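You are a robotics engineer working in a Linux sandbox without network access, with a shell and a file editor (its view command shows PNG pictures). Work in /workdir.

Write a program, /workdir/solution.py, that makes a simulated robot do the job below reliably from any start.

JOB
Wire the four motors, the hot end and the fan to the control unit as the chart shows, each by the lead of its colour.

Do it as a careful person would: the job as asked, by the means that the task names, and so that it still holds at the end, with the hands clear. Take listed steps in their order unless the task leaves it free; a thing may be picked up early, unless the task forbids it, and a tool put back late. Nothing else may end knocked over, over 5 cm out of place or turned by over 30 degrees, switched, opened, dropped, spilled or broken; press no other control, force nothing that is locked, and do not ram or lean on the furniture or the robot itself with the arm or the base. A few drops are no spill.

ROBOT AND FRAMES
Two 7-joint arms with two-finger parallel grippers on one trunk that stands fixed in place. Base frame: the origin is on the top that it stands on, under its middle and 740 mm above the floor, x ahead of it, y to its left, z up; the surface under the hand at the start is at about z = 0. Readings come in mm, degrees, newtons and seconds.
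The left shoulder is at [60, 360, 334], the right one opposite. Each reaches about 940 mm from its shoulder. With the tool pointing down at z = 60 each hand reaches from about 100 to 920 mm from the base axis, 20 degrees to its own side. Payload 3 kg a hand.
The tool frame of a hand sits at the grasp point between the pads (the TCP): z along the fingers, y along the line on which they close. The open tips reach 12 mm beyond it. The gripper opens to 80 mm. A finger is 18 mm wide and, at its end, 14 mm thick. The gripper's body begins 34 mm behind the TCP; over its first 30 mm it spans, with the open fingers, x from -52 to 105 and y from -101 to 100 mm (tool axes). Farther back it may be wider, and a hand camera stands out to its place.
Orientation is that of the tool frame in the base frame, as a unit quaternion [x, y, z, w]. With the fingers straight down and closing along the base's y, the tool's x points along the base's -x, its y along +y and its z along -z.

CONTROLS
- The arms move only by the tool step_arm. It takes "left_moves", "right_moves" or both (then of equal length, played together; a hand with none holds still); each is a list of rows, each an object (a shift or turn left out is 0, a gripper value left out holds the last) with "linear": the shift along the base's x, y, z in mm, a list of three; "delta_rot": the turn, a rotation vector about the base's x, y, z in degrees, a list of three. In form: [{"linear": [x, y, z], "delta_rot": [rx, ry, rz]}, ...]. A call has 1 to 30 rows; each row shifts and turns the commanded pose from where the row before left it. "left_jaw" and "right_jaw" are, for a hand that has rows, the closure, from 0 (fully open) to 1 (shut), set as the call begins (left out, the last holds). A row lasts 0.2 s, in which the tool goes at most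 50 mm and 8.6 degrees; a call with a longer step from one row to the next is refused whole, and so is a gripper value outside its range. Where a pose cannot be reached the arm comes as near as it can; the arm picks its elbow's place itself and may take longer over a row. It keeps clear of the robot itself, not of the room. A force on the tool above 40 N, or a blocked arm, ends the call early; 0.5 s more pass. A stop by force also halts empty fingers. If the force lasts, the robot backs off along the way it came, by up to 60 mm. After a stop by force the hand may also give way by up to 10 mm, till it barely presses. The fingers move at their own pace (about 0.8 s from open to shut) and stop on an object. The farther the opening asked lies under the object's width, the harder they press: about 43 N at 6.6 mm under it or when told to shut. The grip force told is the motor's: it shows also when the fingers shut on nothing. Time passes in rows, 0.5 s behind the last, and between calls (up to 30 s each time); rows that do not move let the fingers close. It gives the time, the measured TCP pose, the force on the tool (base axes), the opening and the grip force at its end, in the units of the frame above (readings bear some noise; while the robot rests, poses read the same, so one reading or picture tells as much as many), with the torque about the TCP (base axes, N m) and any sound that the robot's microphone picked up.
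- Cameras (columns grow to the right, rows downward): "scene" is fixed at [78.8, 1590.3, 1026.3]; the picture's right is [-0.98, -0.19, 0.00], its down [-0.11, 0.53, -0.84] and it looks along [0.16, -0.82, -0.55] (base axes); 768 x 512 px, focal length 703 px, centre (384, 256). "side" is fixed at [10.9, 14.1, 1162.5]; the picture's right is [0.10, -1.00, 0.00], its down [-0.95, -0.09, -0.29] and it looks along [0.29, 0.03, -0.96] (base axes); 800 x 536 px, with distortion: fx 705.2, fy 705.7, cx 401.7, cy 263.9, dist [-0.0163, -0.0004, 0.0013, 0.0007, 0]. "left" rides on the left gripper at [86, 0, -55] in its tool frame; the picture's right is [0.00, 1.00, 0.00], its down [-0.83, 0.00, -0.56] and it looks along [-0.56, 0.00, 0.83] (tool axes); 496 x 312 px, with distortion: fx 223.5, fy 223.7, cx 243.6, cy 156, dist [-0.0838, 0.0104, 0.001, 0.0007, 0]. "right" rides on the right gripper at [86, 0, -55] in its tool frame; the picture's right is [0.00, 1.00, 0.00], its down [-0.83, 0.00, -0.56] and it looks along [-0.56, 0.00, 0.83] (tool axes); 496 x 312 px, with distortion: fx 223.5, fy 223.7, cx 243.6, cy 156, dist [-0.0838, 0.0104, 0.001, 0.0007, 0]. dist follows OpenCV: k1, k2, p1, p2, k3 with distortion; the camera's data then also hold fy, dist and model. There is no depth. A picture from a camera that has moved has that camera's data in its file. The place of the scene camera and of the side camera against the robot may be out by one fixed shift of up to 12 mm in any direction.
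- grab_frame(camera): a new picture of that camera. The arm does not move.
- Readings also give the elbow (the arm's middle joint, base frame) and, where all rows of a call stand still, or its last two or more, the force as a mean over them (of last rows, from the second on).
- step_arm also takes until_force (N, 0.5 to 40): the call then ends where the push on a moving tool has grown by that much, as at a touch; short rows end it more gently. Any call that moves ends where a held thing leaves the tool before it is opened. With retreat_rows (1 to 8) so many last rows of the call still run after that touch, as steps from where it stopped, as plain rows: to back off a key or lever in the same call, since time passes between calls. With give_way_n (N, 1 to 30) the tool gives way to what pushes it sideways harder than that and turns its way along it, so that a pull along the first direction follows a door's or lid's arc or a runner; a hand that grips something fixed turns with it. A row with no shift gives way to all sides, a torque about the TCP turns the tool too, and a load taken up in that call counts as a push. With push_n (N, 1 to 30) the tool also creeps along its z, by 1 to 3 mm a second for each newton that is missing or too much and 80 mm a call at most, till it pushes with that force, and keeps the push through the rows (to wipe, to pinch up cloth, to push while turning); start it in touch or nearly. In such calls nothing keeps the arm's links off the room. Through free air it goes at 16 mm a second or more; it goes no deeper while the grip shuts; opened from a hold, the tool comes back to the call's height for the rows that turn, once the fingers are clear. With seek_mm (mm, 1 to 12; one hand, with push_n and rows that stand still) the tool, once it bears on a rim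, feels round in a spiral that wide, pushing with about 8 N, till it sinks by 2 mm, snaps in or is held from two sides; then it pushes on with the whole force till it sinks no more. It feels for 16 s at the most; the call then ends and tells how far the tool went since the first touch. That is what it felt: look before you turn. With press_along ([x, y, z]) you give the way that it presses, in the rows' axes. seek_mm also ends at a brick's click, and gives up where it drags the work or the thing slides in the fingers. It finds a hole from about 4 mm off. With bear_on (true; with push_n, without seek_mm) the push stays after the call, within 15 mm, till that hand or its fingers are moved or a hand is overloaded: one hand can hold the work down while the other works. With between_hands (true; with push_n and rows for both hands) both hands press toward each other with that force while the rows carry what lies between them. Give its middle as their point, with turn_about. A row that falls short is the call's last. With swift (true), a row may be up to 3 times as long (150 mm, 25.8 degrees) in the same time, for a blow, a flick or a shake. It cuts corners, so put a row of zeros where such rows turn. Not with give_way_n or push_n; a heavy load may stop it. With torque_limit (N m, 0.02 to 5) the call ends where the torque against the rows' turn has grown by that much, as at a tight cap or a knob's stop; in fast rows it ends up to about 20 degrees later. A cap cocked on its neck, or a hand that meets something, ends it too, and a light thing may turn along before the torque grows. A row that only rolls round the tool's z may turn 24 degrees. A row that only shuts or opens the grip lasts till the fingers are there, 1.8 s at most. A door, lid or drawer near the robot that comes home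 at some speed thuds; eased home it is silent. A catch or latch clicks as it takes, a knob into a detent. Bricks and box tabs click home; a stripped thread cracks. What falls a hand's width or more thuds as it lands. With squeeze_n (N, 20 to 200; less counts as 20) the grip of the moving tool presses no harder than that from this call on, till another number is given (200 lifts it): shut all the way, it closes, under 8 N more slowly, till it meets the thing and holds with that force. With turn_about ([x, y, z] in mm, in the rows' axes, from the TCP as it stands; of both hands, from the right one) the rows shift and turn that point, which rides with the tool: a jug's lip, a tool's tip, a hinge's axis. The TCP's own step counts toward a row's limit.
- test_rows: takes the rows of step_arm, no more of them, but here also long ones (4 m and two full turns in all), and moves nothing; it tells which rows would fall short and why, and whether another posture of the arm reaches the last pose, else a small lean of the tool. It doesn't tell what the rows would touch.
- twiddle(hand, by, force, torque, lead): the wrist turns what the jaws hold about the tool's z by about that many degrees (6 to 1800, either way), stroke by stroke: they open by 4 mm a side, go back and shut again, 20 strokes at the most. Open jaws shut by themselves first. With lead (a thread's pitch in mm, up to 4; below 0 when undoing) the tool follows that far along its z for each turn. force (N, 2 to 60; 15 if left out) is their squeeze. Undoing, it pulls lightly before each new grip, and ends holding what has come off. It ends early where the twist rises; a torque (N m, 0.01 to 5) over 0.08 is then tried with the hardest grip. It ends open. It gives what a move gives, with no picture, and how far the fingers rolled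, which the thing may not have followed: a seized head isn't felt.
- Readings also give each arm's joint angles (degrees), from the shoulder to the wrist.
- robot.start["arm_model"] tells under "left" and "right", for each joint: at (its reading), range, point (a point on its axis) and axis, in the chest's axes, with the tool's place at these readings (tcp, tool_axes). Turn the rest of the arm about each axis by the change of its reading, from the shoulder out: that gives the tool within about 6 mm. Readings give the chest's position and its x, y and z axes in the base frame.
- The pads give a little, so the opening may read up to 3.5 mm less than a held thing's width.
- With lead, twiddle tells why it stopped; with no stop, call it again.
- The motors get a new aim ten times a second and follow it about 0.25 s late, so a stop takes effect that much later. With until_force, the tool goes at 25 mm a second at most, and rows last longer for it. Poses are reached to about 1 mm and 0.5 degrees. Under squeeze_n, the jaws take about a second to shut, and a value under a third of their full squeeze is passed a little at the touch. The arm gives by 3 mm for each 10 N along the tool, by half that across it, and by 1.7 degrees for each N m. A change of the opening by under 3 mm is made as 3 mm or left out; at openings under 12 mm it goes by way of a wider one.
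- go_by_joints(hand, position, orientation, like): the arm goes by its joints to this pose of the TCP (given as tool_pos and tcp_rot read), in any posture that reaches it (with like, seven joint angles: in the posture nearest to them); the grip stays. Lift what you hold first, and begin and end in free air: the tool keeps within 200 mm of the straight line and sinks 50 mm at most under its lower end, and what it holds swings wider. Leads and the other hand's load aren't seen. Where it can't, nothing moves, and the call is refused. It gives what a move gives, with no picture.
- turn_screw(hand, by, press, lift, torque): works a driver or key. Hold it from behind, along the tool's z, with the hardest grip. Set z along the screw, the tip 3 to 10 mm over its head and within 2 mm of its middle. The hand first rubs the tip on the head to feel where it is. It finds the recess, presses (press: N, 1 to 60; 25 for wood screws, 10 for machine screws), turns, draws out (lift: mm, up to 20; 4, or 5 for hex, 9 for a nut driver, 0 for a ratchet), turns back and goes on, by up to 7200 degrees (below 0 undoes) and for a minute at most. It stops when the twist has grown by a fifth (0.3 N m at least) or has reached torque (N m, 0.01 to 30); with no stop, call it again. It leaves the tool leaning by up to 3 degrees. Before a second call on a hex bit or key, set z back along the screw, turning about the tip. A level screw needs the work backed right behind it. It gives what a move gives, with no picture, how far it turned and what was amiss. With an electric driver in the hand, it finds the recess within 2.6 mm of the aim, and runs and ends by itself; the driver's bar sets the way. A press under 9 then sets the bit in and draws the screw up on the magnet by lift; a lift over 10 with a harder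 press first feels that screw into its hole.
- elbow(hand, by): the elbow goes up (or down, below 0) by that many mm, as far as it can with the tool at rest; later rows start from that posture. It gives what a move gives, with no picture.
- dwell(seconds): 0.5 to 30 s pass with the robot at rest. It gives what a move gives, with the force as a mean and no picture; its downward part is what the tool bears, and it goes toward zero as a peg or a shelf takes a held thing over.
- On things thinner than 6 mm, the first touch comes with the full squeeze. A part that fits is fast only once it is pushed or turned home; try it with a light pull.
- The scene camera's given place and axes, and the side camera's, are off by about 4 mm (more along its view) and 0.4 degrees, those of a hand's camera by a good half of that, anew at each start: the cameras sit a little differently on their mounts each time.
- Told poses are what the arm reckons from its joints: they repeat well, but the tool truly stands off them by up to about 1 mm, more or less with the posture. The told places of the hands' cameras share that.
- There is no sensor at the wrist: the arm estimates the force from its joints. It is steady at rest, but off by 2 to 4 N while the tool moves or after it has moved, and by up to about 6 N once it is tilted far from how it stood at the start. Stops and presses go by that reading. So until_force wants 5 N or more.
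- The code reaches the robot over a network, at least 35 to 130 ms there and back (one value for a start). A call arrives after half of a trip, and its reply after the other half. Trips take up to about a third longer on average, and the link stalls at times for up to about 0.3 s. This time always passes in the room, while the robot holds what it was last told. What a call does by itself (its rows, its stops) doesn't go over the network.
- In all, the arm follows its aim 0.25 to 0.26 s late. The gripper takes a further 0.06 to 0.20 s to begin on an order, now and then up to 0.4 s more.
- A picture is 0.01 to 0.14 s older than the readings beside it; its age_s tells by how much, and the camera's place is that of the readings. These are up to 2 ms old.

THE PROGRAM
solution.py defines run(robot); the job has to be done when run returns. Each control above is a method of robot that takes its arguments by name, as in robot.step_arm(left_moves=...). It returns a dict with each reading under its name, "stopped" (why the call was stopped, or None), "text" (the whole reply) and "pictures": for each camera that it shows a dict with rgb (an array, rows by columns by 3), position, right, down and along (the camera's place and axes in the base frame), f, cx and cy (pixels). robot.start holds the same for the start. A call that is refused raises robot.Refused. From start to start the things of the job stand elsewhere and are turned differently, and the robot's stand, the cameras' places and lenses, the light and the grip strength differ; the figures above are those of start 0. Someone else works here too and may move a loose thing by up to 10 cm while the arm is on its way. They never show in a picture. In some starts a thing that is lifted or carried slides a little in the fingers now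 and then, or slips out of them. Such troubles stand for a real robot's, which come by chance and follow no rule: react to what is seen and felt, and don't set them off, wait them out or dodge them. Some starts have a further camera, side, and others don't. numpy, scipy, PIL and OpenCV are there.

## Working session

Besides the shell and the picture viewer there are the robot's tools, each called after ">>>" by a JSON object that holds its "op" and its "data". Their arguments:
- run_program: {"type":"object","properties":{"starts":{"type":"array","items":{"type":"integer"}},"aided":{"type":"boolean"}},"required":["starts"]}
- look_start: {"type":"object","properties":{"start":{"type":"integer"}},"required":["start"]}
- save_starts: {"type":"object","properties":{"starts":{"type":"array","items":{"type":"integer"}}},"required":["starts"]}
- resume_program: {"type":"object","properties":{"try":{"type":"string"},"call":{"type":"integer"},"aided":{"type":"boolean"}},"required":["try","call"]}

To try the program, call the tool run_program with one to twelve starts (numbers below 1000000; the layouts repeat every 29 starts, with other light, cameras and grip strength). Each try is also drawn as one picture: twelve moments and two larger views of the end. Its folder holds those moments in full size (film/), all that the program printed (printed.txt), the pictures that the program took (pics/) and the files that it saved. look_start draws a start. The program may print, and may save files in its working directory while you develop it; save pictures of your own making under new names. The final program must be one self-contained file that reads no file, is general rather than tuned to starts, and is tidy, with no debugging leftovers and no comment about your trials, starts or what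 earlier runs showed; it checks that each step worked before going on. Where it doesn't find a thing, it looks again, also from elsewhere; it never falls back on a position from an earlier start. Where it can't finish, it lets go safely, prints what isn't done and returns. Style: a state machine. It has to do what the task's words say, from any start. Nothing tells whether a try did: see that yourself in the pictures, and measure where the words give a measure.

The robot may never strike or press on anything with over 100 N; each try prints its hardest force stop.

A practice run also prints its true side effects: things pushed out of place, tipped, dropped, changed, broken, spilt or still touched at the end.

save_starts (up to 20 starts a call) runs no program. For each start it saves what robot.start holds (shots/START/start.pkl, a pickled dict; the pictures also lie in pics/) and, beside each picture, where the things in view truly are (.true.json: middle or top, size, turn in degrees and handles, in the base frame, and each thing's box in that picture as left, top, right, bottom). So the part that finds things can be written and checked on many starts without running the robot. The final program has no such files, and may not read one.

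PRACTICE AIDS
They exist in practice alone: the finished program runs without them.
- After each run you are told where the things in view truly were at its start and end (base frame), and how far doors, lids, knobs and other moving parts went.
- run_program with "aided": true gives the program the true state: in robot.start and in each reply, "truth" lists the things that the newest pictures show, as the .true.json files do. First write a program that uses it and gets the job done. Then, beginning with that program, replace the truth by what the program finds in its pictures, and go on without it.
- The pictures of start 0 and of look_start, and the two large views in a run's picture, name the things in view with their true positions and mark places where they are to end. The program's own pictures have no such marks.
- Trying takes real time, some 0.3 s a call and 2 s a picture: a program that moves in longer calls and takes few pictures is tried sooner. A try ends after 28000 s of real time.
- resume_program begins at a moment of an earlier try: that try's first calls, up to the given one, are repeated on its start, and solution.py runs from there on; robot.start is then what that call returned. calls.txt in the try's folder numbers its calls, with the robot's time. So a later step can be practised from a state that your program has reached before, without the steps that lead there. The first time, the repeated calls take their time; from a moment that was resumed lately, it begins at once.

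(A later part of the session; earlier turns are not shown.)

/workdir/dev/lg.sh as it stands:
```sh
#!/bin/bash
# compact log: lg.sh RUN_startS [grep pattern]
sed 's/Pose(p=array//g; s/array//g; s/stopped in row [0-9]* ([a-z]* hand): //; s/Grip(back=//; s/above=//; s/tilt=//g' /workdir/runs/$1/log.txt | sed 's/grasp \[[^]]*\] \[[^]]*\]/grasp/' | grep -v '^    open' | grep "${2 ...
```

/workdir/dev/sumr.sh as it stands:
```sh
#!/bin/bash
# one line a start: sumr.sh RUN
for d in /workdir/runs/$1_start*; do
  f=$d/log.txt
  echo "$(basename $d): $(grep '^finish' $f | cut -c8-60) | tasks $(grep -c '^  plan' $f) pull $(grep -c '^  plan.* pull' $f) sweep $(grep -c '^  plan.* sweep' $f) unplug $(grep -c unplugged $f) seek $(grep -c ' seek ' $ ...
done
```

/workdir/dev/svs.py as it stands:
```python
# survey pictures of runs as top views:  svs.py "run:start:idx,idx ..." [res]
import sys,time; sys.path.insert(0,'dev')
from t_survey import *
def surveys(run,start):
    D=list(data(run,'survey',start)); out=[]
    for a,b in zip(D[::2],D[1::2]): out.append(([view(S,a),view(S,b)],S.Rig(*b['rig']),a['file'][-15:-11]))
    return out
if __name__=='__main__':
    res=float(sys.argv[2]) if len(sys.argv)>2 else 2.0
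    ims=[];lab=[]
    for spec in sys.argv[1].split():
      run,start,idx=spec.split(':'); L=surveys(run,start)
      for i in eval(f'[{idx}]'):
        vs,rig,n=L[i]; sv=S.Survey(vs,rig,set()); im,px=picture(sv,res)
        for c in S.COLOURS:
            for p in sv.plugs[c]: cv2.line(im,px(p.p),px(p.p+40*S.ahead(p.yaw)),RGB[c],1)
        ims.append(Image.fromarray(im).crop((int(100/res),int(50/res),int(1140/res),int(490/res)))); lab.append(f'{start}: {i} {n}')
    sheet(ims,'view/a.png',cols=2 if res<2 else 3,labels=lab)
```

>>> {"op": "run_program", "data": {"starts": [419,449,479,511,541,572,604,634,664,695,339,23], "aided": true}}

```text
start 419: the program ran to its end; ended at 659 s after 387 calls; force stops 0; side effects: none; picture: runs/068_start419/film.png
truly, at the start (base frame, mm): red lead middle [190.0, 123.0, 3.0]; red plug middle [203.0, -60.0, 6.0], turned -176.0 degrees; red plug middle [176.0, 305.0, 6.0], turned 4.0 degrees; green lead middle [258.0, 181.0, 3.0]; green plug middle [255.0, -1.0, 6.0], turned -173.0 degrees; green plug middle [288.0, 361.0, 6.0], turned -13.0 degrees; blue lead middle [435.0, 241.0, 3.0]; blue plug middle [453.0, 59.0, 6.0], turned -175.0 degrees; blue plug middle [418.0, 423.0, 6.0], turned 5.0 degrees; yellow lead middle [212.0, -222.0, 3.0]; yellow plug middle [170.0, -400.0, 6.0], turned 167.0 degrees; yellow plug middle [253.0, -43.0, 6.0], turned -13.0 degrees; orange lead middle [258.0, -292.0, 3.0]; orange plug middle [218.0, -470.0, 6.0], turned 167.0 degrees; orange plug middle [299.0, -113.0, 6.0], turned -13.0 degrees; purple lead middle [407.0, -324.0, 3.0]
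truly, at the end (base frame, mm): red lead middle [360.0, 49.0, 18.0]; red plug middle [454.0, 90.0, 36.0], turned -90.0 degrees; red plug middle [454.0, 20.0, 36.0], turned -90.0 degrees; green lead middle [386.0, 121.0, 22.0]; green plug middle [454.0, 250.0, 36.0], turned -89.0 degrees; green plug middle [454.0, -12.0, 36.0], turned -91.0 degrees; blue lead middle [374.0, 63.0, 16.0]; blue plug middle [454.0, -44.0, 36.0], turned -90.0 degrees; blue plug middle [454.0, 170.0, 36.0], turned -89.0 degrees; yellow lead middle [373.0, -182.0, 23.0]; yellow plug middle [453.0, -75.0, 36.0], turned -92.0 degrees; yellow plug middle [454.0, -290.0, 36.0], turned -91.0 degrees; orange lead middle [386.0, -237.0, 27.0]; orange plug middle [454.0, -108.0, 37.0], turned -90.0 degrees; orange plug middle [454.0, -370.0, 36.0], turned -91.0 degrees; purple lead middle [360.0, -186.0, 17.0]
Setback: the fingers came down on something at the blue plug
finish t 654.6 real 994 d 100 seated 12
All six leads are wired.

start 449: the program ran to its end; ended at 705 s after 391 calls; force stops 0; side effects: none; picture: runs/068_start449/film.png
truly, at the start (base frame, mm): red lead middle [234.0, 211.0, 3.0]; red plug middle [197.0, 31.0, 6.0], turned 168.0 degrees; red plug middle [271.0, 390.0, 6.0], turned -12.0 degrees; green lead middle [327.0, 334.0, 3.0]; green plug middle [318.0, 151.0, 6.0], turned 177.0 degrees; green plug middle [336.0, 517.0, 6.0], turned -3.0 degrees; blue lead middle [392.0, 165.0, 3.0]; blue plug middle [398.0, -18.0, 6.0], turned -178.0 degrees; blue plug middle [386.0, 348.0, 6.0], turned 2.0 degrees; yellow lead middle [299.0, -122.0, 3.0]; yellow plug middle [289.0, -305.0, 6.0], turned 177.0 degrees; yellow plug middle [310.0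, 61.0, 6.0], turned -3.0 degrees; orange lead middle [405.0, -84.0, 3.0]; orange plug middle [400.0, -267.0, 6.0], turned 179.0 degrees; orange plug middle [410.0, 99.0, 6.0], turned -1.0 degrees; purple lead middle [388.0, -244.0, 3.0]
truly, at the end (base frame, mm): red lead middle [360.0, 149.0, 19.0]; red plug middle [454.0, 190.0, 36.0], turned -91.0 degrees; red plug middle [454.0, 120.0, 36.0], turned -90.0 degrees; green lead middle [387.0, 220.0, 21.0]; green plug middle [454.0, 88.0, 36.0], turned -90.0 degrees; green plug middle [454.0, 350.0, 36.0], turned -88.0 degrees; blue lead middle [373.0, 164.0, 18.0]; blue plug middle [454.0, 270.0, 36.0], turned -89.0 degrees; blue plug middle [453.0, 57.0, 37.0], turned -92.0 degrees; yellow lead middle [372.0, -83.0, 23.0]; yellow plug middle [454.0, 24.0, 36.0], turned -90.0 degrees; yellow plug middle [454.0, -189.0, 37.0], turned -92.0 degrees; orange lead middle [387.0, -137.0, 25.0]; orange plug middle [454.0, -8.0, 36.0], turned -89.0 degrees; orange plug middle [454.0, -270.0, 36.0], turned -91.0 degrees; purple lead middle [363.0, -54.0, 19.0]
finish t 700.7 real 1101 d 99 seated 12
All six leads are wired.

start 479: the program ran to its end; ended at 634 s after 371 calls; force stops 0; side effects: none; picture: runs/068_start479/film.png
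truly, at the start (base frame, mm): red lead middle [215.0, 53.0, 3.0]; red plug middle [185.0, -127.0, 6.0], turned 170.0 degrees; red plug middle [246.0, 233.0, 6.0], turned -10.0 degrees; green lead middle [266.0, 200.0, 3.0]; green plug middle [234.0, 20.0, 6.0], turned 170.0 degrees; green plug middle [299.0, 380.0, 6.0], turned -10.0 degrees; blue lead middle [432.0, 254.0, 3.0]; blue plug middle [457.0, 73.0, 6.0], turned -172.0 degrees; blue plug middle [408.0, 436.0, 6.0], turned 8.0 degrees; yellow lead middle [170.0, -245.0, 3.0]; yellow plug middle [197.0, -426.0, 6.0], turned -171.0 degrees; yellow plug middle [143.0, -64.0, 6.0], turned 9.0 degrees; orange lead middle [384.0, -205.0, 6.0]; orange plug middle [393.0, -388.0, 6.0], turned -178.0 degrees; orange plug middle [378.0, -23.0, 6.0], turned 2.0 degrees; purple lead middle [326.0, -262.0, 3.0]
truly, at the end (base frame, mm): red lead middle [360.0, 50.0, 18.0]; red plug middle [454.0, 90.0, 36.0], turned -91.0 degrees; red plug middle [454.0, 20.0, 36.0], turned -90.0 degrees; green lead middle [387.0, 122.0, 22.0]; green plug middle [454.0, 250.0, 36.0], turned -90.0 degrees; green plug middle [454.0, -12.0, 36.0], turned -90.0 degrees; blue lead middle [374.0, 64.0, 16.0]; blue plug middle [454.0, -43.0, 36.0], turned -92.0 degrees; blue plug middle [454.0, 170.0, 36.0], turned -90.0 degrees; yellow lead middle [374.0, -182.0, 18.0]; yellow plug middle [454.0, -76.0, 36.0], turned -90.0 degrees; yellow plug middle [454.0, -290.0, 36.0], turned -91.0 degrees; orange lead middle [387.0, -236.0, 24.0]; orange plug middle [454.0, -108.0, 36.0], turned -91.0 degrees; orange plug middle [454.0, -370.0, 36.0], turned -90.0 degrees; purple lead middle [360.0, -186.0, 19.0]
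finish t 629.6 real 924 d 96 seated 12
All six leads are wired.

start 511: the program ran to its end; ended at 550 s after 328 calls; force stops 0; side effects: none; picture: runs/068_start511/film.png
truly, at the start (base frame, mm): red lead middle [204.0, 192.0, 3.0]; red plug middle [195.0, 9.0, 6.0], turned 177.0 degrees; red plug middle [213.0, 375.0, 6.0], turned -3.0 degrees; green lead middle [358.0, 258.0, 3.0]; green plug middle [318.0, 80.0, 6.0], turned 167.0 degrees; green plug middle [398.0, 437.0, 6.0], turned -13.0 degrees; blue lead middle [433.0, 306.0, 3.0]; blue plug middle [420.0, 124.0, 6.0], turned 176.0 degrees; blue plug middle [445.0, 489.0, 6.0], turned -4.0 degrees; yellow lead middle [298.0, -247.0, 3.0]; yellow plug middle [313.0, -430.0, 6.0], turned -175.0 degrees; yellow plug middle [283.0, -65.0, 6.0], turned 5.0 degrees; orange lead middle [429.0, -274.0, 3.0]; orange plug middle [434.0, -457.0, 6.0], turned -178.0 degrees; orange plug middle [423.0, -91.0, 6.0], turned 2.0 degrees; purple lead middle [325.0, -136.0, 3.0]
truly, at the end (base frame, mm): red lead middle [360.0, 149.0, 18.0]; red plug middle [454.0, 190.0, 36.0], turned -91.0 degrees; red plug middle [454.0, 120.0, 36.0], turned -90.0 degrees; green lead middle [388.0, 219.0, 18.0]; green plug middle [454.0, 349.0, 36.0], turned -88.0 degrees; green plug middle [454.0, 87.0, 36.0], turned -88.0 degrees; blue lead middle [376.0, 159.0, 16.0]; blue plug middle [454.0, 56.0, 36.0], turned -90.0 degrees; blue plug middle [454.0, 270.0, 36.0], turned -89.0 degrees; yellow lead middle [372.0, -84.0, 24.0]; yellow plug middle [454.0, 24.0, 36.0], turned -88.0 degrees; yellow plug middle [454.0, -190.0, 37.0], turned -91.0 degrees; orange lead middle [387.0, -138.0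, 18.0]; orange plug middle [454.0, -270.0, 36.0], turned -91.0 degrees; orange plug middle [454.0, -9.0, 36.0], turned -87.0 degrees; purple lead middle [360.0, -87.0, 17.0]
finish t 545.1 real 857 d 88 seated 12
All six leads are wired.

start 541: the program ran to its end; ended at 624 s after 355 calls; force stops 0; side effects: none; picture: runs/068_start541/film.png
truly, at the start (base frame, mm): red lead middle [153.0, 60.0, 3.0]; red plug middle [140.0, -123.0, 6.0], turned 176.0 degrees; red plug middle [165.0, 242.0, 6.0], turned -4.0 degrees; green lead middle [266.0, 178.0, 3.0]; green plug middle [279.0, -5.0, 6.0], turned -176.0 degrees; green plug middle [253.0, 360.0, 6.0], turned 4.0 degrees; blue lead middle [356.0, 220.0, 3.0]; blue plug middle [332.0, 39.0, 6.0], turned 172.0 degrees; blue plug middle [381.0, 402.0, 6.0], turned -8.0 degrees; yellow lead middle [322.0, -354.0, 3.0]; yellow plug middle [362.0, -533.0, 6.0], turned -167.0 degrees; yellow plug middle [283.0, -175.0, 6.0], turned 13.0 degrees; orange lead middle [214.0, -198.0, 3.0]; orange plug middle [196.0, -381.0, 6.0], turned 175.0 degrees; orange plug middle [231.0, -16.0, 6.0], turned -5.0 degrees; purple lead middle [373.0, -201.0, 3.0]
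truly, at the end (base frame, mm): red lead middle [360.0, 49.0, 18.0]; red plug middle [454.0, 90.0, 36.0], turned -90.0 degrees; red plug middle [454.0, 20.0, 36.0], turned -90.0 degrees; green lead middle [386.0, 120.0, 20.0]; green plug middle [454.0, 249.0, 36.0], turned -87.0 degrees; green plug middle [454.0, -12.0, 36.0], turned -91.0 degrees; blue lead middle [373.0, 65.0, 17.0]; blue plug middle [454.0, 170.0, 36.0], turned -89.0 degrees; blue plug middle [454.0, -44.0, 36.0], turned -92.0 degrees; yellow lead middle [372.0, -183.0, 22.0]; yellow plug middle [454.0, -290.0, 36.0], turned -91.0 degrees; yellow plug middle [454.0, -75.0, 36.0], turned -91.0 degrees; orange lead middle [385.0, -238.0, 26.0]; orange plug middle [454.0, -108.0, 36.0], turned -89.0 degrees; orange plug middle [454.0, -370.0, 36.0], turned -90.0 degrees; purple lead middle [361.0, -186.0, 16.0]
finish t 620.1 real 920 d 93 seated 12
All six leads are wired.

start 572: the program ran to its end; ended at 2106 s after 1157 calls; force stops 2, the hardest at 40 N; side effects: none; picture: runs/068_start572/film.png
truly, at the start (base frame, mm): red lead middle [227.0, 281.0, 3.0]; red plug middle [222.0, 98.0, 6.0], turned 178.0 degrees; red plug middle [232.0, 464.0, 6.0], turned -2.0 degrees; green lead middle [431.0, 224.0, 3.0]; green plug middle [450.0, 42.0, 6.0], turned -174.0 degrees; green plug middle [413.0, 406.0, 6.0], turned 6.0 degrees; blue lead middle [324.0, 262.0, 3.0]; blue plug middle [323.0, 79.0, 6.0], turned 180.0 degrees; blue plug middle [325.0, 445.0, 6.0], turned 0.0 degrees; yellow lead middle [231.0, -97.0, 3.0]; yellow plug middle [181.0, -273.0, 6.0], turned 164.0 degrees; yellow plug middle [282.0, 79.0, 6.0], turned -16.0 degrees; orange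 lead middle [388.0, -301.0, 4.0]; orange plug middle [349.0, -479.0, 6.0], turned 174.0 degrees; orange plug middle [435.0, -125.0, 6.0], turned -11.0 degrees; purple lead middle [380.0, -247.0, 3.0]
truly, at the end (base frame, mm): red lead middle [360.0, 146.0, 18.0]; red plug middle [454.0, 190.0, 36.0], turned -91.0 degrees; red plug middle [454.0, 120.0, 36.0], turned -89.0 degrees; green lead middle [387.0, 222.0, 18.0]; green plug middle [454.0, 89.0, 36.0], turned -93.0 degrees; green plug middle [454.0, 350.0, 36.0], turned -88.0 degrees; blue lead middle [374.0, 164.0, 18.0]; blue plug middle [453.0, 270.0, 37.0], turned -90.0 degrees; blue plug middle [454.0, 56.0, 36.0], turned -90.0 degrees; yellow lead middle [376.0, -98.0, 44.0]; yellow plug middle [453.0, 24.0, 36.0], turned -89.0 degrees; yellow plug middle [451.0, -189.0, 36.0], turned -95.0 degrees; orange lead middle [277.0, 126.0, 16.0]; orange plug middle [255.0, -30.0, 8.0], turned 136.0 degrees; orange plug middle [274.0, 268.0, 10.0], turned -127.0 degrees; purple lead middle [358.0, -72.0, 18.0]
topped in row 2 (right hand): the force on the tool passed its limit at 40 N (the readings are from after the stop); the commanded pose is now the measured one
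Setback: the jaws stopped at 10.2 mm, so the orange plug does not lie flat in them
Setback: the jaws stopped at 10.2 mm, so the orange plug does not lie flat in them
Setback: the jaws stopped at 10.2 mm, so the orange plug does not lie flat in them
Setback: the jaws stopped at 10.2 mm, so the orange plug does not lie flat in them
Setback: the jaws stopped at 10.2 mm, so the orange plug does not lie flat in them
Setback: the jaws stopped at 10.2 mm, so the orange plug does not lie flat in them
Setback: the jaws stopped at 10.2 mm, so the orange plug does not lie flat in them
Setback: the jaws stopped at 10.2 mm, so the orange plug does not lie flat in them
Setback: the jaws stopped at 10.2 mm, so the orange plug does not lie flat in them
Setback: the jaws stopped at 10.2 mm, so the orange plug does not lie flat in them
Setback: the jaws stopped at 10.2 mm, so the orange plug does not lie flat in them
Setback: the jaws stopped at 10.2 mm, so the orange plug does not lie flat in them
Setback: the jaws stopped at 10.2 mm, so the orange plug does not lie flat in them
Setback: the jaws stopped at 2.5 mm, so the orange plug does not lie flat in them
Setback: the orange lead is caught, or has slipped
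Setback: the orange plug did not go into the device
Setback: the jaws stopped at 10.5 mm, so the orange plug does not lie flat in them
Setback: the jaws stopped at 10.2 mm, so the orange plug does not lie flat in them
Setback: the jaws stopped at 10.2 mm, so the orange plug does not lie flat in them
Setback: the jaws stopped at 10.2 mm, so the orange plug does not lie flat in them
Setback: the jaws stopped at 10.2 mm, so the orange plug does not lie flat in them
Setback: the jaws stopped at 10.2 mm, so the orange plug does not lie flat in them
Setback: the jaws stopped at 10.2 mm, so the orange plug does not lie flat in them
Setback: the orange plug is no longer where it lay
Setback: the jaws stopped at 10.2 mm, so the orange plug does not lie flat in them
Setback: the jaws stopped at 10.2 mm, so the orange plug does not lie flat in them
Setback: the jaws stopped at 10.2 mm, so the orange plug does not lie flat in them
Setback: the jaws stopped at 10.2 mm, so the orange plug does not lie flat in them
finish t 2098.5 real 2841 d 280 seated 10
Not done: orange lead at the hot end, orange lead at the control unit

start 604: the program ran to its end; ended at 991 s after 510 calls; force stops 0; side effects: none; picture: runs/068_start604/film.png
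truly, at the start (base frame, mm): red lead middle [388.0, 68.0, 3.0]; red plug middle [389.0, -116.0, 6.0], turned -180.0 degrees; red plug middle [386.0, 250.0, 6.0], turned 0.0 degrees; green lead middle [267.0, 52.0, 3.0]; green plug middle [218.0, -124.0, 6.0], turned 164.0 degrees; green plug middle [317.0, 229.0, 6.0], turned -16.0 degrees; blue lead middle [395.0, 242.0, 3.0]; blue plug middle [429.0, 62.0, 6.0], turned -169.0 degrees; blue plug middle [360.0, 422.0, 6.0], turned 11.0 degrees; yellow lead middle [231.0, -192.0, 4.0]; yellow plug middle [239.0, -376.0, 6.0], turned -176.0 degrees; yellow plug middle [211.0, -11.0, 6.0], turned 4.0 degrees; orange lead middle [368.0, -310.0, 3.0]; orange plug middle [438.0, -479.0, 6.0], turned -160.0 degrees; orange plug middle [314.0, -135.0, 6.0], turned 20.0 degrees; purple lead middle [413.0, -209.0, 3.0]
truly, at the end (base frame, mm): red lead middle [360.0, 49.0, 18.0]; red plug middle [454.0, 90.0, 36.0], turned -91.0 degrees; red plug middle [454.0, 20.0, 36.0], turned -90.0 degrees; green lead middle [386.0, 121.0, 26.0]; green plug middle [454.0, 250.0, 36.0], turned -90.0 degrees; green plug middle [454.0, -12.0, 36.0], turned -90.0 degrees; blue lead middle [374.0, 61.0, 17.0]; blue plug middle [454.0, -45.0, 36.0], turned -88.0 degrees; blue plug middle [454.0, 169.0, 36.0], turned -88.0 degrees; yellow lead middle [372.0, -183.0, 22.0]; yellow plug middle [454.0, -76.0, 36.0], turned -91.0 degrees; yellow plug middle [454.0, -289.0, 36.0], turned -92.0 degrees; orange lead middle [385.0, -239.0, 26.0]; orange plug middle [454.0, -370.0, 36.0], turned -91.0 degrees; orange plug middle [454.0, -108.0, 37.0], turned -90.0 degrees; purple lead middle [362.0, -189.0, 16.0]
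Setback: the fingers came down on something at the orange plug
Setback: the fingers came down on something at the orange plug
Setback: the fingers came down on something at the orange plug
finish t 985.1 real 1505 d 125 seated 12
All six leads are wired.

start 634: the program ran to its end; ended at 1893 s after 1164 calls; force stops 0; side effects: none; picture: runs/068_start634/film.png
truly, at the start (base frame, mm): red lead middle [213.0, 229.0, 3.0]; red plug middle [261.0, 52.0, 6.0], turned -165.0 degrees; red plug middle [164.0, 405.0, 6.0], turned 15.0 degrees; green lead middle [397.0, 282.0, 5.0]; green plug middle [394.0, 100.0, 6.0], turned -177.0 degrees; green plug middle [406.0, 464.0, 8.0], turned -2.0 degrees; blue lead middle [414.0, 349.0, 4.0]; blue plug middle [435.0, 168.0, 6.0], turned -174.0 degrees; blue plug middle [395.0, 530.0, 6.0], turned 6.0 degrees; yellow lead middle [353.0, -126.0, 4.0]; yellow plug middle [410.0, -299.0, 6.0], turned -159.0 degrees; yellow plug middle [304.0, 50.0, 6.0], turned 16.0 degrees; orange lead middle [390.0, -139.0, 3.0]; orange plug middle [335.0, -315.0, 6.0], turned 164.0 degrees; orange plug middle [445.0, 36.0, 6.0], turned -17.0 degrees; purple lead middle [412.0, -210.0, 4.0]
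truly, at the end (base frame, mm): red lead middle [361.0, 148.0, 17.0]; red plug middle [454.0, 190.0, 35.0], turned -92.0 degrees; red plug middle [454.0, 119.0, 36.0], turned -89.0 degrees; green lead middle [386.0, 221.0, 18.0]; green plug middle [454.0, 89.0, 36.0], turned -93.0 degrees; green plug middle [454.0, 350.0, 36.0], turned -88.0 degrees; blue lead middle [374.0, 159.0, 25.0]; blue plug middle [453.0, 270.0, 37.0], turned 91.0 degrees; blue plug middle [454.0, 56.0, 37.0], turned 90.0 degrees; yellow lead middle [383.0, -98.0, 29.0]; yellow plug middle [454.0, 23.0, 36.0], turned 93.0 degrees; yellow plug middle [454.0, -190.0, 37.0], turned -90.0 degrees; orange lead middle [386.0, -133.0, 20.0]; orange plug middle [453.0, -269.0, 35.0], turned -93.0 degrees; orange plug middle [453.0, -9.0, 37.0], turned -87.0 degrees; purple lead middle [359.0, -82.0, 21.0]
em
Setback: the jaws stopped at 10.1 mm, so the blue plug does not lie flat in them
Setback: the jaws stopped at 10.1 mm, so the blue plug does not lie flat in them
Setback: the jaws stopped at 10.1 mm, so the blue plug does not lie flat in them
Setback: the jaws stopped at 10.1 mm, so the blue plug does not lie flat in them
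Setback: the jaws stopped at 10.1 mm, so the blue plug does not lie flat in them
Setback: the jaws stopped at 10.1 mm, so the blue plug does not lie flat in them
Setback: the jaws stopped at 10.1 mm, so the blue plug does not lie flat in them
Setback: the jaws stopped at 10.1 mm, so the blue plug does not lie flat in them
Setback: the jaws stopped at 10.1 mm, so the blue plug does not lie flat in them
Setback: the jaws stopped at 10.1 mm, so the blue plug does not lie flat in them
Setback: the jaws stopped at 17.8 mm, so the blue plug does not lie flat in them
Setback: the jaws stopped at 17.6 mm, so the blue plug does not lie flat in them
Setback: the jaws stopped at 17.8 mm, so the blue plug does not lie flat in them
Setback: the jaws stopped at 17.8 mm, so the blue plug does not lie flat in them
Setback: the jaws stopped at 17.6 mm, so the blue plug does not lie flat in them
Setback: the jaws stopped at 17.8 mm, so the blue plug does not lie flat in them
Setback: the jaws stopped at 17.6 mm, so the blue plug does not lie flat in them
Setback: the jaws stopped at 17.8 mm, so the blue plug does not lie flat in them
Setback: the jaws stopped at 17.6 mm, so the blue plug does not lie flat in them
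Setback: the jaws stopped at 10.3 mm, so the blue plug does not lie flat in them
Setback: the jaws stopped at 10.3 mm, so the blue plug does not lie flat in them
Setback: the jaws stopped at 10.3 mm, so the blue plug does not lie flat in them
Setback: the jaws stopped at 10.3 mm, so the blue plug does not lie flat in them
Setback: the jaws stopped at 10.3 mm, so the blue plug does not lie flat in them
Setback: the jaws stopped at 10.3 mm, so the blue plug does not lie flat in them
Setback: the jaws stopped at 10.1 mm, so the blue plug does not lie flat in them
Setback: the jaws stopped at 10.3 mm, so the blue plug does not lie flat in them
Setback: the jaws stopped at 10.3 mm, so the blue plug does not lie flat in them
Setback: the jaws stopped at 17.4 mm, so the blue plug does not lie flat in them
Setback: the jaws stopped at 17.4 mm, so the blue plug does not lie flat in them
finish t 1888.4 real 2522 d 284 seated 12
All six leads are wired.

start 664: the program ran to its end; ended at 747 s after 394 calls; force stops 0; side effects: none; picture: runs/068_start664/film.png
truly, at the start (base frame, mm): red lead middle [184.0, 140.0, 3.0]; red plug middle [130.0, -35.0, 6.0], turned 163.0 degrees; red plug middle [238.0, 315.0, 6.0], turned -17.0 degrees; green lead middle [383.0, 309.0, 3.0]; green plug middle [420.0, 132.0, 6.0], turned -162.0 degrees; green plug middle [350.0, 488.0, 6.0], turned 12.0 degrees; blue lead middle [436.0, 241.0, 3.0]; blue plug middle [434.0, 58.0, 6.0], turned 178.0 degrees; blue plug middle [431.0, 425.0, 6.0], turned 0.0 degrees; yellow lead middle [388.0, -354.0, 3.0]; yellow plug middle [374.0, -536.0, 6.0], turned 176.0 degrees; yellow plug middle [402.0, -171.0, 6.0], turned -4.0 degrees; orange lead middle [261.0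, -228.0, 3.0]; orange plug middle [303.0, -406.0, 6.0], turned -167.0 degrees; orange plug middle [218.0, -50.0, 6.0], turned 13.0 degrees; purple lead middle [343.0, -290.0, 3.0]
truly, at the end (base frame, mm): red lead middle [359.0, 100.0, 19.0]; red plug middle [454.0, 70.0, 36.0], turned -90.0 degrees; red plug middle [454.0, 140.0, 36.0], turned -90.0 degrees; green lead middle [386.0, 171.0, 22.0]; green plug middle [454.0, 38.0, 36.0], turned -91.0 degrees; green plug middle [454.0, 300.0, 36.0], turned -89.0 degrees; blue lead middle [374.0, 113.0, 16.0]; blue plug middle [454.0, 7.0, 36.0], turned -91.0 degrees; blue plug middle [454.0, 220.0, 36.0], turned -89.0 degrees; yellow lead middle [372.0, -132.0, 22.0]; yellow plug middle [454.0, -240.0, 36.0], turned -91.0 degrees; yellow plug middle [454.0, -26.0, 36.0], turned -90.0 degrees; orange lead middle [386.0, -188.0, 26.0]; orange plug middle [454.0, -58.0, 37.0], turned -89.0 degrees; orange plug middle [454.0, -320.0, 36.0], turned -90.0 degrees; purple lead middle [360.0, -136.0, 16.0]
finish t 741.8 real 1060 d 103 seated 12
All six leads are wired.

start 695: the program ran to its end; ended at 842 s after 439 calls; force stops 0; side effects: none; picture: runs/068_start695/film.png
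truly, at the start (base frame, mm): red lead middle [189.0, -43.0, 3.0]; red plug middle [148.0, -222.0, 6.0], turned 167.0 degrees; red plug middle [230.0, 135.0, 6.0], turned -13.0 degrees; green lead middle [378.0, 166.0, 3.0]; green plug middle [427.0, -8.0, 6.0], turned -163.0 degrees; green plug middle [316.0, 336.0, 6.0], turned 25.0 degrees; blue lead middle [361.0, 145.0, 4.0]; blue plug middle [356.0, -35.0, 6.0], turned -171.0 degrees; blue plug middle [381.0, 326.0, 6.0], turned -3.0 degrees; yellow lead middle [322.0, -459.0, 3.0]; yellow plug middle [366.0, -636.0, 6.0], turned -167.0 degrees; yellow plug middle [267.0, -285.0, 6.0], turned 21.0 degrees; orange lead middle [303.0, -380.0, 5.0]; orange plug middle [304.0, -565.0, 6.0], turned -177.0 degrees; orange plug middle [284.0, -199.0, 6.0], turned 3.0 degrees; purple lead middle [279.0, -353.0, 3.0]
truly, at the end (base frame, mm): red lead middle [360.0, -51.0, 19.0]; red plug middle [454.0, -10.0, 36.0], turned -90.0 degrees; red plug middle [454.0, -80.0, 37.0], turned -90.0 degrees; green lead middle [387.0, 21.0, 22.0]; green plug middle [454.0, 150.0, 36.0], turned -89.0 degrees; green plug middle [454.0, -112.0, 36.0], turned -89.0 degrees; blue lead middle [373.0, -36.0, 16.0]; blue plug middle [454.0, -143.0, 36.0], turned -93.0 degrees; blue plug middle [454.0, 70.0, 36.0], turned -89.0 degrees; yellow lead middle [373.0, -282.0, 18.0]; yellow plug middle [454.0, -390.0, 36.0], turned -91.0 degrees; yellow plug middle [454.0, -176.0, 36.0], turned -91.0 degrees; orange lead middle [384.0, -342.0, 24.0]; orange plug middle [454.0, -208.0, 37.0], turned -89.0 degrees; orange plug middle [454.0, -470.0, 36.0], turned -92.0 degrees; purple lead middle [360.0, -286.0, 18.0]
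finish t 838.1 real 1252 d 108 seated 12
All six leads are wired.

start 339: the program ran to its end; ended at 584 s after 337 calls; force stops 0; side effects: none; picture: runs/068_start339/film.png
truly, at the start (base frame, mm): red lead middle [302.0, 361.0, 3.0]; red plug middle [234.0, 191.0, 6.0], turned 158.0 degrees; red plug middle [369.0, 531.0, 6.0], turned -22.0 degrees; green lead middle [371.0, 225.0, 3.0]; green plug middle [396.0, 46.0, 6.0], turned -177.0 degrees; green plug middle [302.0, 391.0, 6.0], turned 31.0 degrees; blue lead middle [351.0, 237.0, 4.0]; blue plug middle [316.0, 59.0, 6.0], turned 171.0 degrees; blue plug middle [365.0, 418.0, 6.0], turned 5.0 degrees; yellow lead middle [223.0, -228.0, 3.0]; yellow plug middle [239.0, -410.0, 6.0], turned -175.0 degrees; yellow plug middle [208.0, -46.0, 6.0], turned 5.0 degrees; orange lead middle [289.0, -220.0, 3.0]; orange plug middle [279.0, -403.0, 6.0], turned 177.0 degrees; orange plug middle [299.0, -37.0, 6.0], turned -3.0 degrees; purple lead middle [440.0, -210.0, 3.0]
truly, at the end (base frame, mm): red lead middle [358.0, 150.0, 18.0]; red plug middle [454.0, 120.0, 36.0], turned -90.0 degrees; red plug middle [454.0, 190.0, 36.0], turned -90.0 degrees; green lead middle [386.0, 221.0, 21.0]; green plug middle [454.0, 350.0, 36.0], turned -89.0 degrees; green plug middle [454.0, 88.0, 35.0], turned -90.0 degrees; blue lead middle [374.0, 163.0, 16.0]; blue plug middle [454.0, 57.0, 36.0], turned -92.0 degrees; blue plug middle [454.0, 270.0, 36.0], turned -90.0 degrees; yellow lead middle [372.0, -83.0, 23.0]; yellow plug middle [454.0, 24.0, 36.0], turned -90.0 degrees; yellow plug middle [454.0, -190.0, 36.0], turned -91.0 degrees; orange lead middle [386.0, -138.0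, 24.0]; orange plug middle [454.0, -9.0, 36.0], turned -88.0 degrees; orange plug middle [454.0, -270.0, 36.0], turned -90.0 degrees; purple lead middle [361.0, -87.0, 17.0]
finish t 579.2 real 886 d 90 seated 12
All six leads are wired.

start 23: the program ran to its end; ended at 734 s after 399 calls; force stops 1, the hardest at 53 N; side effects: none; picture: runs/068_start23/film.png
truly, at the start (base frame, mm): red lead middle [341.0, 72.0, 3.0]; red plug middle [401.0, -101.0, 6.0], turned -161.0 degrees; red plug middle [281.0, 245.0, 6.0], turned 19.0 degrees; green lead middle [243.0, 197.0, 3.0]; green plug middle [207.0, 16.0, 6.0], turned 163.0 degrees; green plug middle [313.0, 367.0, 6.0], turned -17.0 degrees; blue lead middle [452.0, 175.0, 3.0]; blue plug middle [428.0, -6.0, 6.0], turned 173.0 degrees; blue plug middle [475.0, 357.0, 6.0], turned -7.0 degrees; yellow lead middle [292.0, -188.0, 4.0]; yellow plug middle [248.0, -365.0, 6.0], turned 167.0 degrees; yellow plug middle [333.0, -10.0, 6.0], turned -12.0 degrees; orange lead middle [293.0, -224.0, 3.0]; orange plug middle [321.0, -405.0, 6.0], turned -171.0 degrees; orange plug middle [263.0, -44.0, 6.0], turned 9.0 degrees; purple lead middle [356.0, -290.0, 3.0]
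truly, at the end (base frame, mm): red lead middle [359.0, 49.0, 18.0]; red plug middle [454.0, 20.0, 36.0], turned -90.0 degrees; red plug middle [454.0, 90.0, 36.0], turned -91.0 degrees; green lead middle [386.0, 123.0, 18.0]; green plug middle [454.0, 250.0, 36.0], turned -90.0 degrees; green plug middle [454.0, -11.0, 36.0], turned -92.0 degrees; blue lead middle [373.0, 70.0, 26.0]; blue plug middle [454.0, -43.0, 36.0], turned -92.0 degrees; blue plug middle [454.0, 170.0, 36.0], turned -90.0 degrees; yellow lead middle [372.0, -184.0, 25.0]; yellow plug middle [454.0, -290.0, 37.0], turned -90.0 degrees; yellow plug middle [454.0, -76.0, 37.0], turned -90.0 degrees; orange lead middle [387.0, -238.0, 18.0]; orange plug middle [454.0, -109.0, 36.0], turned -87.0 degrees; orange plug middle [454.0, -369.0, 36.0], turned -92.0 degrees; purple lead middle [361.0, -185.0, 18.0]
Setback: the blue plug sits askew in the fingers
Setback: the purple plug sits askew in the fingers
finish t 730.1 real 1128 d 105 seated 12
All six leads are wired.
```

```bash
cd /workdir; dev/sumr.sh 068; dev/lg.sh 068_start572 "plan\|Setback\|unplugged" 130 | head -48
```

```text
068_start23: t 730.1 real 1128 d 105 seated 12 | tasks 15 pull 1 sweep 0 unplug 0 seek 3 press 0 sq 0 fallback 1 setbacks 2 | All six leads are wired.
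068_start339: t 579.2 real 886 d 90 seated 12 | tasks 13 pull 0 sweep 1 unplug 0 seek 1 press 0 sq 0 fallback 0 setbacks 0 | All six leads are wired.
068_start419: t 654.6 real 994 d 100 seated 12 | tasks 15 pull 1 sweep 0 unplug 1 seek 5 press 0 sq 0 fallback 0 setbacks 1 | All six leads are wired.
068_start449: t 700.7 real 1101 d 99 seated 12 | tasks 16 pull 3 sweep 1 unplug 0 seek 2 press 0 sq 0 fallback 0 setbacks 0 | All six leads are wired.
068_start479: t 629.6 real 924 d 96 seated 12 | tasks 15 pull 2 sweep 1 unplug 0 seek 2 press 0 sq 0 fallback 0 setbacks 0 | All six leads are wired.
068_start511: t 545.1 real 857 d 88 seated 12 | tasks 12 pull 0 sweep 0 unplug 0 seek 2 press 0 sq 0 fallback 0 setbacks 0 | All six leads are wired.
068_start541: t 620.1 real 920 d 93 seated 12 | tasks 13 pull 1 sweep 0 unplug 0 seek 1 press 1 sq 0 fallback 0 setbacks 0 | All six leads are wired.
068_start572: t 2098.5 real 2841 d 280 seated 10 | tasks 66 pull 12 sweep 2 unplug 4 seek 5 press 0 sq 1 fallback 4 setbacks 40 | Not done: orange lead at the hot end, orange lead at the con
068_start604: t 985.1 real 1505 d 125 seated 12 | tasks 22 pull 2 sweep 1 unplug 4 seek 5 press 0 sq 0 fallback 0 setbacks 3 | All six leads are wired.
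068_start634: t 1888.4 real 2522 d 284 seated 12 | tasks 63 pull 7 sweep 4 unplug 1 seek 2 press 1 sq 18 fallback 0 setbacks 39 | All six leads are wired.
068_start664: t 741.8 real 1060 d 103 seated 12 | tasks 14 pull 2 sweep 0 unplug 0 seek 3 press 1 sq 0 fallback 0 setbacks 0 | All six leads are wired.
068_start695: t 838.1 real 1252 d 108 seated 12 | tasks 18 pull 2 sweep 1 unplug 3 seek 4 press 0 sq 0 fallback 0 setbacks 0 | All six leads are wired.
  plan right orange pull -467 (([ 360., -369.]), -81.06514893675607) 0, 10.5, 0, opening=16) None
  plan right purple pull -403 (([ 389., -428.]), -90.0) 0, 10.5, 0, opening=26) None
  plan right purple pull -199 (([ 364., -325.]), -49.60816545651603) 0, 10.5, 0, opening=16) None
  plan right purple pull 10 (([ 366., -296.]), -57.4319149169959) 0, 10.5, 0, opening=16) None
  plan right orange pull -247 (([ 311., -116.]), 80.0) 0, 10.5, 0, opening=26) None
  plan left green device 202 (([413., 408.]), 90.0) 2, 10.3, 0, opening=26) [264.9 105.9   5.5]
  plan left green unit -455 (([240.,  96.]), -100.0) 2, 11.5, 0, opening=26) None
Setback: the fingers came down on something at the green plug
  plan left green unplug -740 (([454., 350.]), 0.06342605328530217) 8, 10.3, 0.0, opening=21) [187.  168.7   5.5]
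    unplugged [422.9 350.2  48.3] -0.2 -0.0 F [-1.0, 1.0, -0.6] w 15.2  pop
  plan right green pull -830 (([185., 177.]), -110.0) 0, 10.5, 0, opening=26) None
  plan left green unplug -740 (([454., 350.]), 0.06342605328530217) 8, 10.3, 0.0, opening=21) [264.9 105.9   5.5]
    unplugged [422.3 350.8  47.1] -0.1 0.0 F [-0.2, 0.2, 0.4] w 15.2  pop
  plan left green unit -1000 (([265., 114.]), -90.0) 2, 10.3, 0, opening=26) None
  plan right purple pull 234 (([ 353., -268.]), -57.66868252464781) 0, 10.5, 0, opening=16) None
  plan left blue pull 332 (([324., 115.]), -97.14263861981213) 0, 10.5, 0, opening=16) None
  plan left blue device 174 (([333.,  38.]), -110.0) 2, 10.3, 0, opening=26) [339.2  -4.1   5.5]
  plan left blue unit -455 (([311.,  -6.]), -80.0) 2, 11.5, 0, opening=26) None
Setback: the fingers came down on something at the blue plug
  plan left blue unplug -740 (([454., 270.]), 0.06342605328530217) 8, 10.3, 0.0, opening=21) [155.4 129.9   5.5]
    unplugged [422.1 270.1  47.6] 0.3 -0.1 F [-0.9, 0.6, 0.0] w 15.2  pop
  plan left blue unplug -440 (([454., 270.]), 0.06342605328530217) 8, 10.3, 0.0, opening=21) [237.1  43.7   5.5]
    unplugged [421.9 269.8  46.5] 0.1 0.1 F [-1.3, -0.6, -0.7] w 15.2  pop
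  plan left blue unit -575 (([237.,  64.]), -90.0) 2, 11.5, 0, opening=26) None
  plan left red device 209 (([223.,  98.]), -90.0) 2, 10.3, 0, opening=26) [211.  -15.3   5.5]
  plan left red unit -1000 (([182., -19.]), -120.0) 8, 10.3, 15, opening=26) None
  plan left purple device 368 (([ 393., -254.]), -30.0) 9, 10.3, 9, opening=26) [324.  159.2   5.5]
  plan right purple unit -975 (([311., 183.]), 90.0) 2, 11.5, 0, opening=26) None
  plan right orange device 121 (([371., -76.]), 60.0) 9, 10.3, 9, opening=26) [339.2   3.5   5.5]
Setback: the jaws stopped at 10.2 mm, so the orange plug does not lie flat in them
  plan right orange device 129 (([289., -25.]), 60.0) 9, 11.5, 9, opening=26) [324.   -0.8   5.5]
Setback: the jaws stopped at 10.2 mm, so the orange plug does not lie flat in them
  plan right orange device 231 (([373., -76.]), 60.0) 8, 10.3, 15, opening=26) [339.2   3.5   5.5]
Setback: the jaws stopped at 10.2 mm, so the orange plug does not lie flat in them
  plan right orange device 226 (([289., -25.]), 60.0) 9, 11.5, 9, opening=26) [324.   -0.8   5.5]
Setback: the jaws stopped at 10.2 mm, so the orange plug does not lie flat in them
  plan right orange device 324 (([373., -77.]), 60.0) 8, 10.3, 15, opening=26) [324.   -0.8   5.5]
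Setback: the jaws stopped at 10.2 mm, so the orange plug does not lie flat in them
  plan right yellow device 328 (([283.,  82.]), 80.0) 2, 10.3, 0, opening=26) [324.   79.2   5.5]
  plan right yellow unit -975 (([281.,  95.]), 110.0) 2, 11.5, 0, opening=26) None
  plan right orange device 307 (([289., -27.]), 60.0) 9, 10.3, 9, opening=26) [308.9  -6.    5.5]
Setback: the jaws stopped at 10.2 mm, so the orange plug does not lie flat in them
  plan right orange device 408 (([291., -27.]), 60.0) 9, 10.3, 9, opening=26) [279.3 -18.8   5.5]
Setback: the jaws stopped at 10.2 mm, so the orange plug does not lie flat in them
  plan right orange device 518 (([291., -28.]), 60.0) 9, 10.3, 9, opening=26) [279.3 -18.8   5.5]
Setback: the jaws stopped at 10.2 mm, so the orange plug does not lie flat in them
  plan right orange pull 656 (([ 309., -145.]), 43.09418972234897) 0, 10.5, 0, opening=16) None
  plan right orange pull 62 (([ 375., -464.]), 270.0) 0, 10.5, 0, opening=26) None
```

```bash
cd /workdir; dev/lg.sh 068_start634 "plan\|Setback\|unplugged" 120 | sed 's/, so the .* does not lie flat in them//; s/Setback: the jaws stopped at/  W/' | head -96 | paste -sd' ' | sed 's/   plan/\nplan/g' | cut -c1-130
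```

```text
  plan right purple pull -499 (([ 458., -388.]), 100.0) 0, 10.5, 0, opening=26) None
plan right orange pull -429 (([ 350., -268.]), 66.13217005040096) 0, 10.5, 0, opening=16) None
plan left green device 424 (([408., 462.]), 80.0) 2, 11.5, 0, opening=26) [223.3 133.2   5.5]
plan right green pull -831 (([199., 113.]), -120.0) 0, 10.5, 0, opening=26) None
plan left green unit -855 (([295.,  87.]), -90.0) 2, 11.5, 0, opening=26) None
plan right orange pull -226 (([265.,   8.]), 120.0) 0, 10.5, 0, opening=26) None
plan right orange device 302 (([247., -60.]), 120.0) 9, 10.3, 9, opening=26) [323.3  -1.5   5.5]
plan right orange unit -1000 (([302., -14.]), 100.0) 2, 10.3, 0, opening=26) None
plan right yellow device 248 (([305.,  74.]), 120.0) 2, 10.3, 0, opening=26) [323.3  78.5   5.5]   W 10.1 mm
plan right purple device 304 (([ 286., -136.]), -140.0) 9, 10.3, 9, opening=26) [323.4 158.5   5.5]
plan right purple unit -1000 (([289., 150.]), 120.0) 2, 10.3, 0, opening=26) None
plan left blue sweep -266 None None None
plan left red device 304 (([259.,  47.]), -90.0) 2, 10.3, 0, opening=26) [278.5 -62.4   5.5]
plan left red unit -1000 (([237., -63.]), -110.0) 2, 10.3, 0, opening=26) None
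plan right yellow device 384 (([301.,  71.]), 120.0) 2, 11.5, 0, opening=26) [236.5  35.1   5.5]   W 10.1 mm
plan right yellow sweep 379 None None None
plan right yellow device 117 (([267.,  69.]), 120.0) 2, 10.3, 0, opening=26) [308.3  73.4   5.5]
plan right yellow unit -975 (([357., -25.]), 110.0) 2, 11.5, 0, opening=26) None
plan left blue sweep -104 None None None
plan left blue device 215 (([365., 215.]), 50.0) 2, 11.5, 0, opening=26) [308.2   4.7   5.5]   W 10.1 mm
plan left blue device 304 (([357., 225.]), 50.0) 2, 11.5, 0, opening=26) [308.2   4.7   5.5] Setback: the hand does not fit at the
plan left blue device 414 (([357., 225.]), 50.0) 2, 11.5, 0, opening=26) [308.2   4.7   5.5] Setback: the hand does not fit at the
plan left blue device 524 (([357., 225.]), 50.0) 2, 11.5, 0, opening=26) [308.2   4.7   5.5] Setback: the hand does not fit at the
plan left blue device 634 (([357., 224.]), 50.0) 2, 11.5, 0, opening=26) [308.2   4.7   5.5] Setback: the hand does not fit at the
plan left blue device 744 (([357., 224.]), 50.0) 2, 11.5, 0, opening=26) [308.2   4.7   5.5] Setback: the hand does not fit at the
plan left blue sweep 779 None None None
plan left blue device 105 (([403., -71.]), -20.0) 2, 11.5, 0, opening=26) [308.2   4.7   5.5]   W 10.1 mm
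plan right blue device 150 (([215., 207.]), 110.0) 2, 10.3, 0, opening=26) [308.2   4.7   5.5]   W 10.1 mm
plan right blue device 260 (([216., 207.]), 100.0) 2, 10.3, 0, opening=26) [308.2   4.7   5.5]   W 10.1 mm
plan right blue device 370 (([216., 206.]), 100.0) 2, 10.3, 0, opening=26) [308.2   4.7   5.5]   W 10.1 mm
plan left blue device 215 (([403., -72.]), -20.0) 2, 11.5, 0, opening=26) [308.2   4.7   5.5]   W 10.1 mm
plan left blue device 325 (([403., -72.]), -20.0) 2, 11.5, 0, opening=26) [308.2   4.7   5.5]   W 10.1 mm
plan right blue device 479 (([216., 206.]), 100.0) 2, 10.3, 0, opening=26) [308.2   4.7   5.5]   W 10.1 mm
plan right blue device 570 (([217., 207.]), 110.0) 2, 10.3, 0, opening=26) [308.2   4.7   5.5]   W 10.1 mm
plan right blue device 680 (([216., 207.]), 100.0) 2, 10.3, 0, opening=26) [308.2   4.7   5.5]   W 10.1 mm
plan left blue device 415 (([403., -71.]), -20.0) 2, 11.5, 0, opening=26) [308.2   4.7   5.5]   W 10.1 mm
plan right blue device 809 (([218., 208.]), 100.0) 2, 10.3, 0, opening=26) [308.2   4.7   5.5]   W 10.1 mm
plan left blue pull 857 (([322., -25.]), -26.413701703325188) 0, 10.5, 0, opening=16) None
plan left blue device 29 (([437., 488.]), 10.0) 2, 10.3, 0, opening=26) [308.2   4.7   5.5]   W 17.8 mm
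plan left blue device 139 (([437., 489.]), 10.0) 2, 10.3, 0, opening=26) [308.2   4.7   5.5]   W 17.6 mm
plan left blue device 249 (([437., 488.]), 10.0) 2, 10.3, 0, opening=26) [308.2   4.7   5.5]   W 17.8 mm
plan left blue device 359 (([437., 490.]), 20.0) 2, 10.3, 0, opening=26) [308.2   4.7   5.5]   W 17.8 mm
plan left blue device 469 (([437., 487.]), 10.0) 2, 10.3, 0, opening=26) [308.2   4.7   5.5]   W 17.6 mm
plan left blue device 579 (([439., 487.]), 10.0) 2, 10.3, 0, opening=26) [308.2   4.7   5.5]   W 17.8 mm
plan left blue device 689 (([439., 487.]), 10.0) 2, 10.3, 0, opening=26) [308.2   4.7   5.5]   W 17.6 mm
plan left blue device 799 (([437., 490.]), 20.0) 2, 10.3, 0, opening=26) [308.2   4.7   5.5]   W 17.8 mm
plan left blue device 909 (([437., 492.]), 20.0) 2, 10.3, 0, opening=26) [308.2   4.7   5.5]   W 17.6 mm
plan left blue pull 978 (([403., 482.]), 15.716163647732358) 0, 10.5, 0, opening=16) None
plan left blue device 42 (([395., 398.]), 0.0) 2, 10.3, 0, opening=26) [308.2   4.7   5.5]   W 10.3 mm
plan left blue device 152 (([397., 398.]), 0.0) 2, 10.3, 0, opening=26) [308.2   4.7   5.5]   W 10.3 mm
plan left blue device 262 (([397., 396.]), 0.0) 2, 10.3, 0, opening=26) [308.2   4.7   5.5]   W 10.3 mm
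plan left blue device 373 (([397., 394.]), 0.0) 2, 10.3, 0, opening=26) [308.2   4.7   5.5]   W 10.3 mm
plan left blue device 483 (([395., 392.]), 0.0) 2, 10.3, 0, opening=26) [308.2   4.7   5.5]   W 10.3 mm
plan left blue device 593 (([395., 390.]), 0.0) 2, 10.3, 0, opening=26) [308.2   4.7   5.5]   W 10.3 mm
plan left blue device 703 (([395., 390.]), 0.0) 2, 10.3, 0, opening=26) [308.2   4.7   5.5]   W 10.1 mm
plan left blue device 813 (([393., 387.]), -10.0) 2, 10.3, 0, opening=26) [308.2   4.7   5.5]   W 10.3 mm
plan left blue device 923 (([393., 388.]), 0.0) 2, 10.3, 0, opening=26) [308.2   4.7   5.5]   W 10.3 mm
plan left blue device 1034 (([395., 388.]), 0.0) 2, 10.3, 0, opening=26) [308.2   4.7   5.5]   W 17.4 mm
```

```bash
cd /workdir; python3 dev/svs.py "068:572:0,1,2,3,4,5,12,13,14,20,21,22" 2.0; cp view/a.png view/b.png;  python3 dev/svs.py "068:634:0,2,5,8,11,12,16,18,19,26,39,49" 2.0
```

```text
(no output)
```

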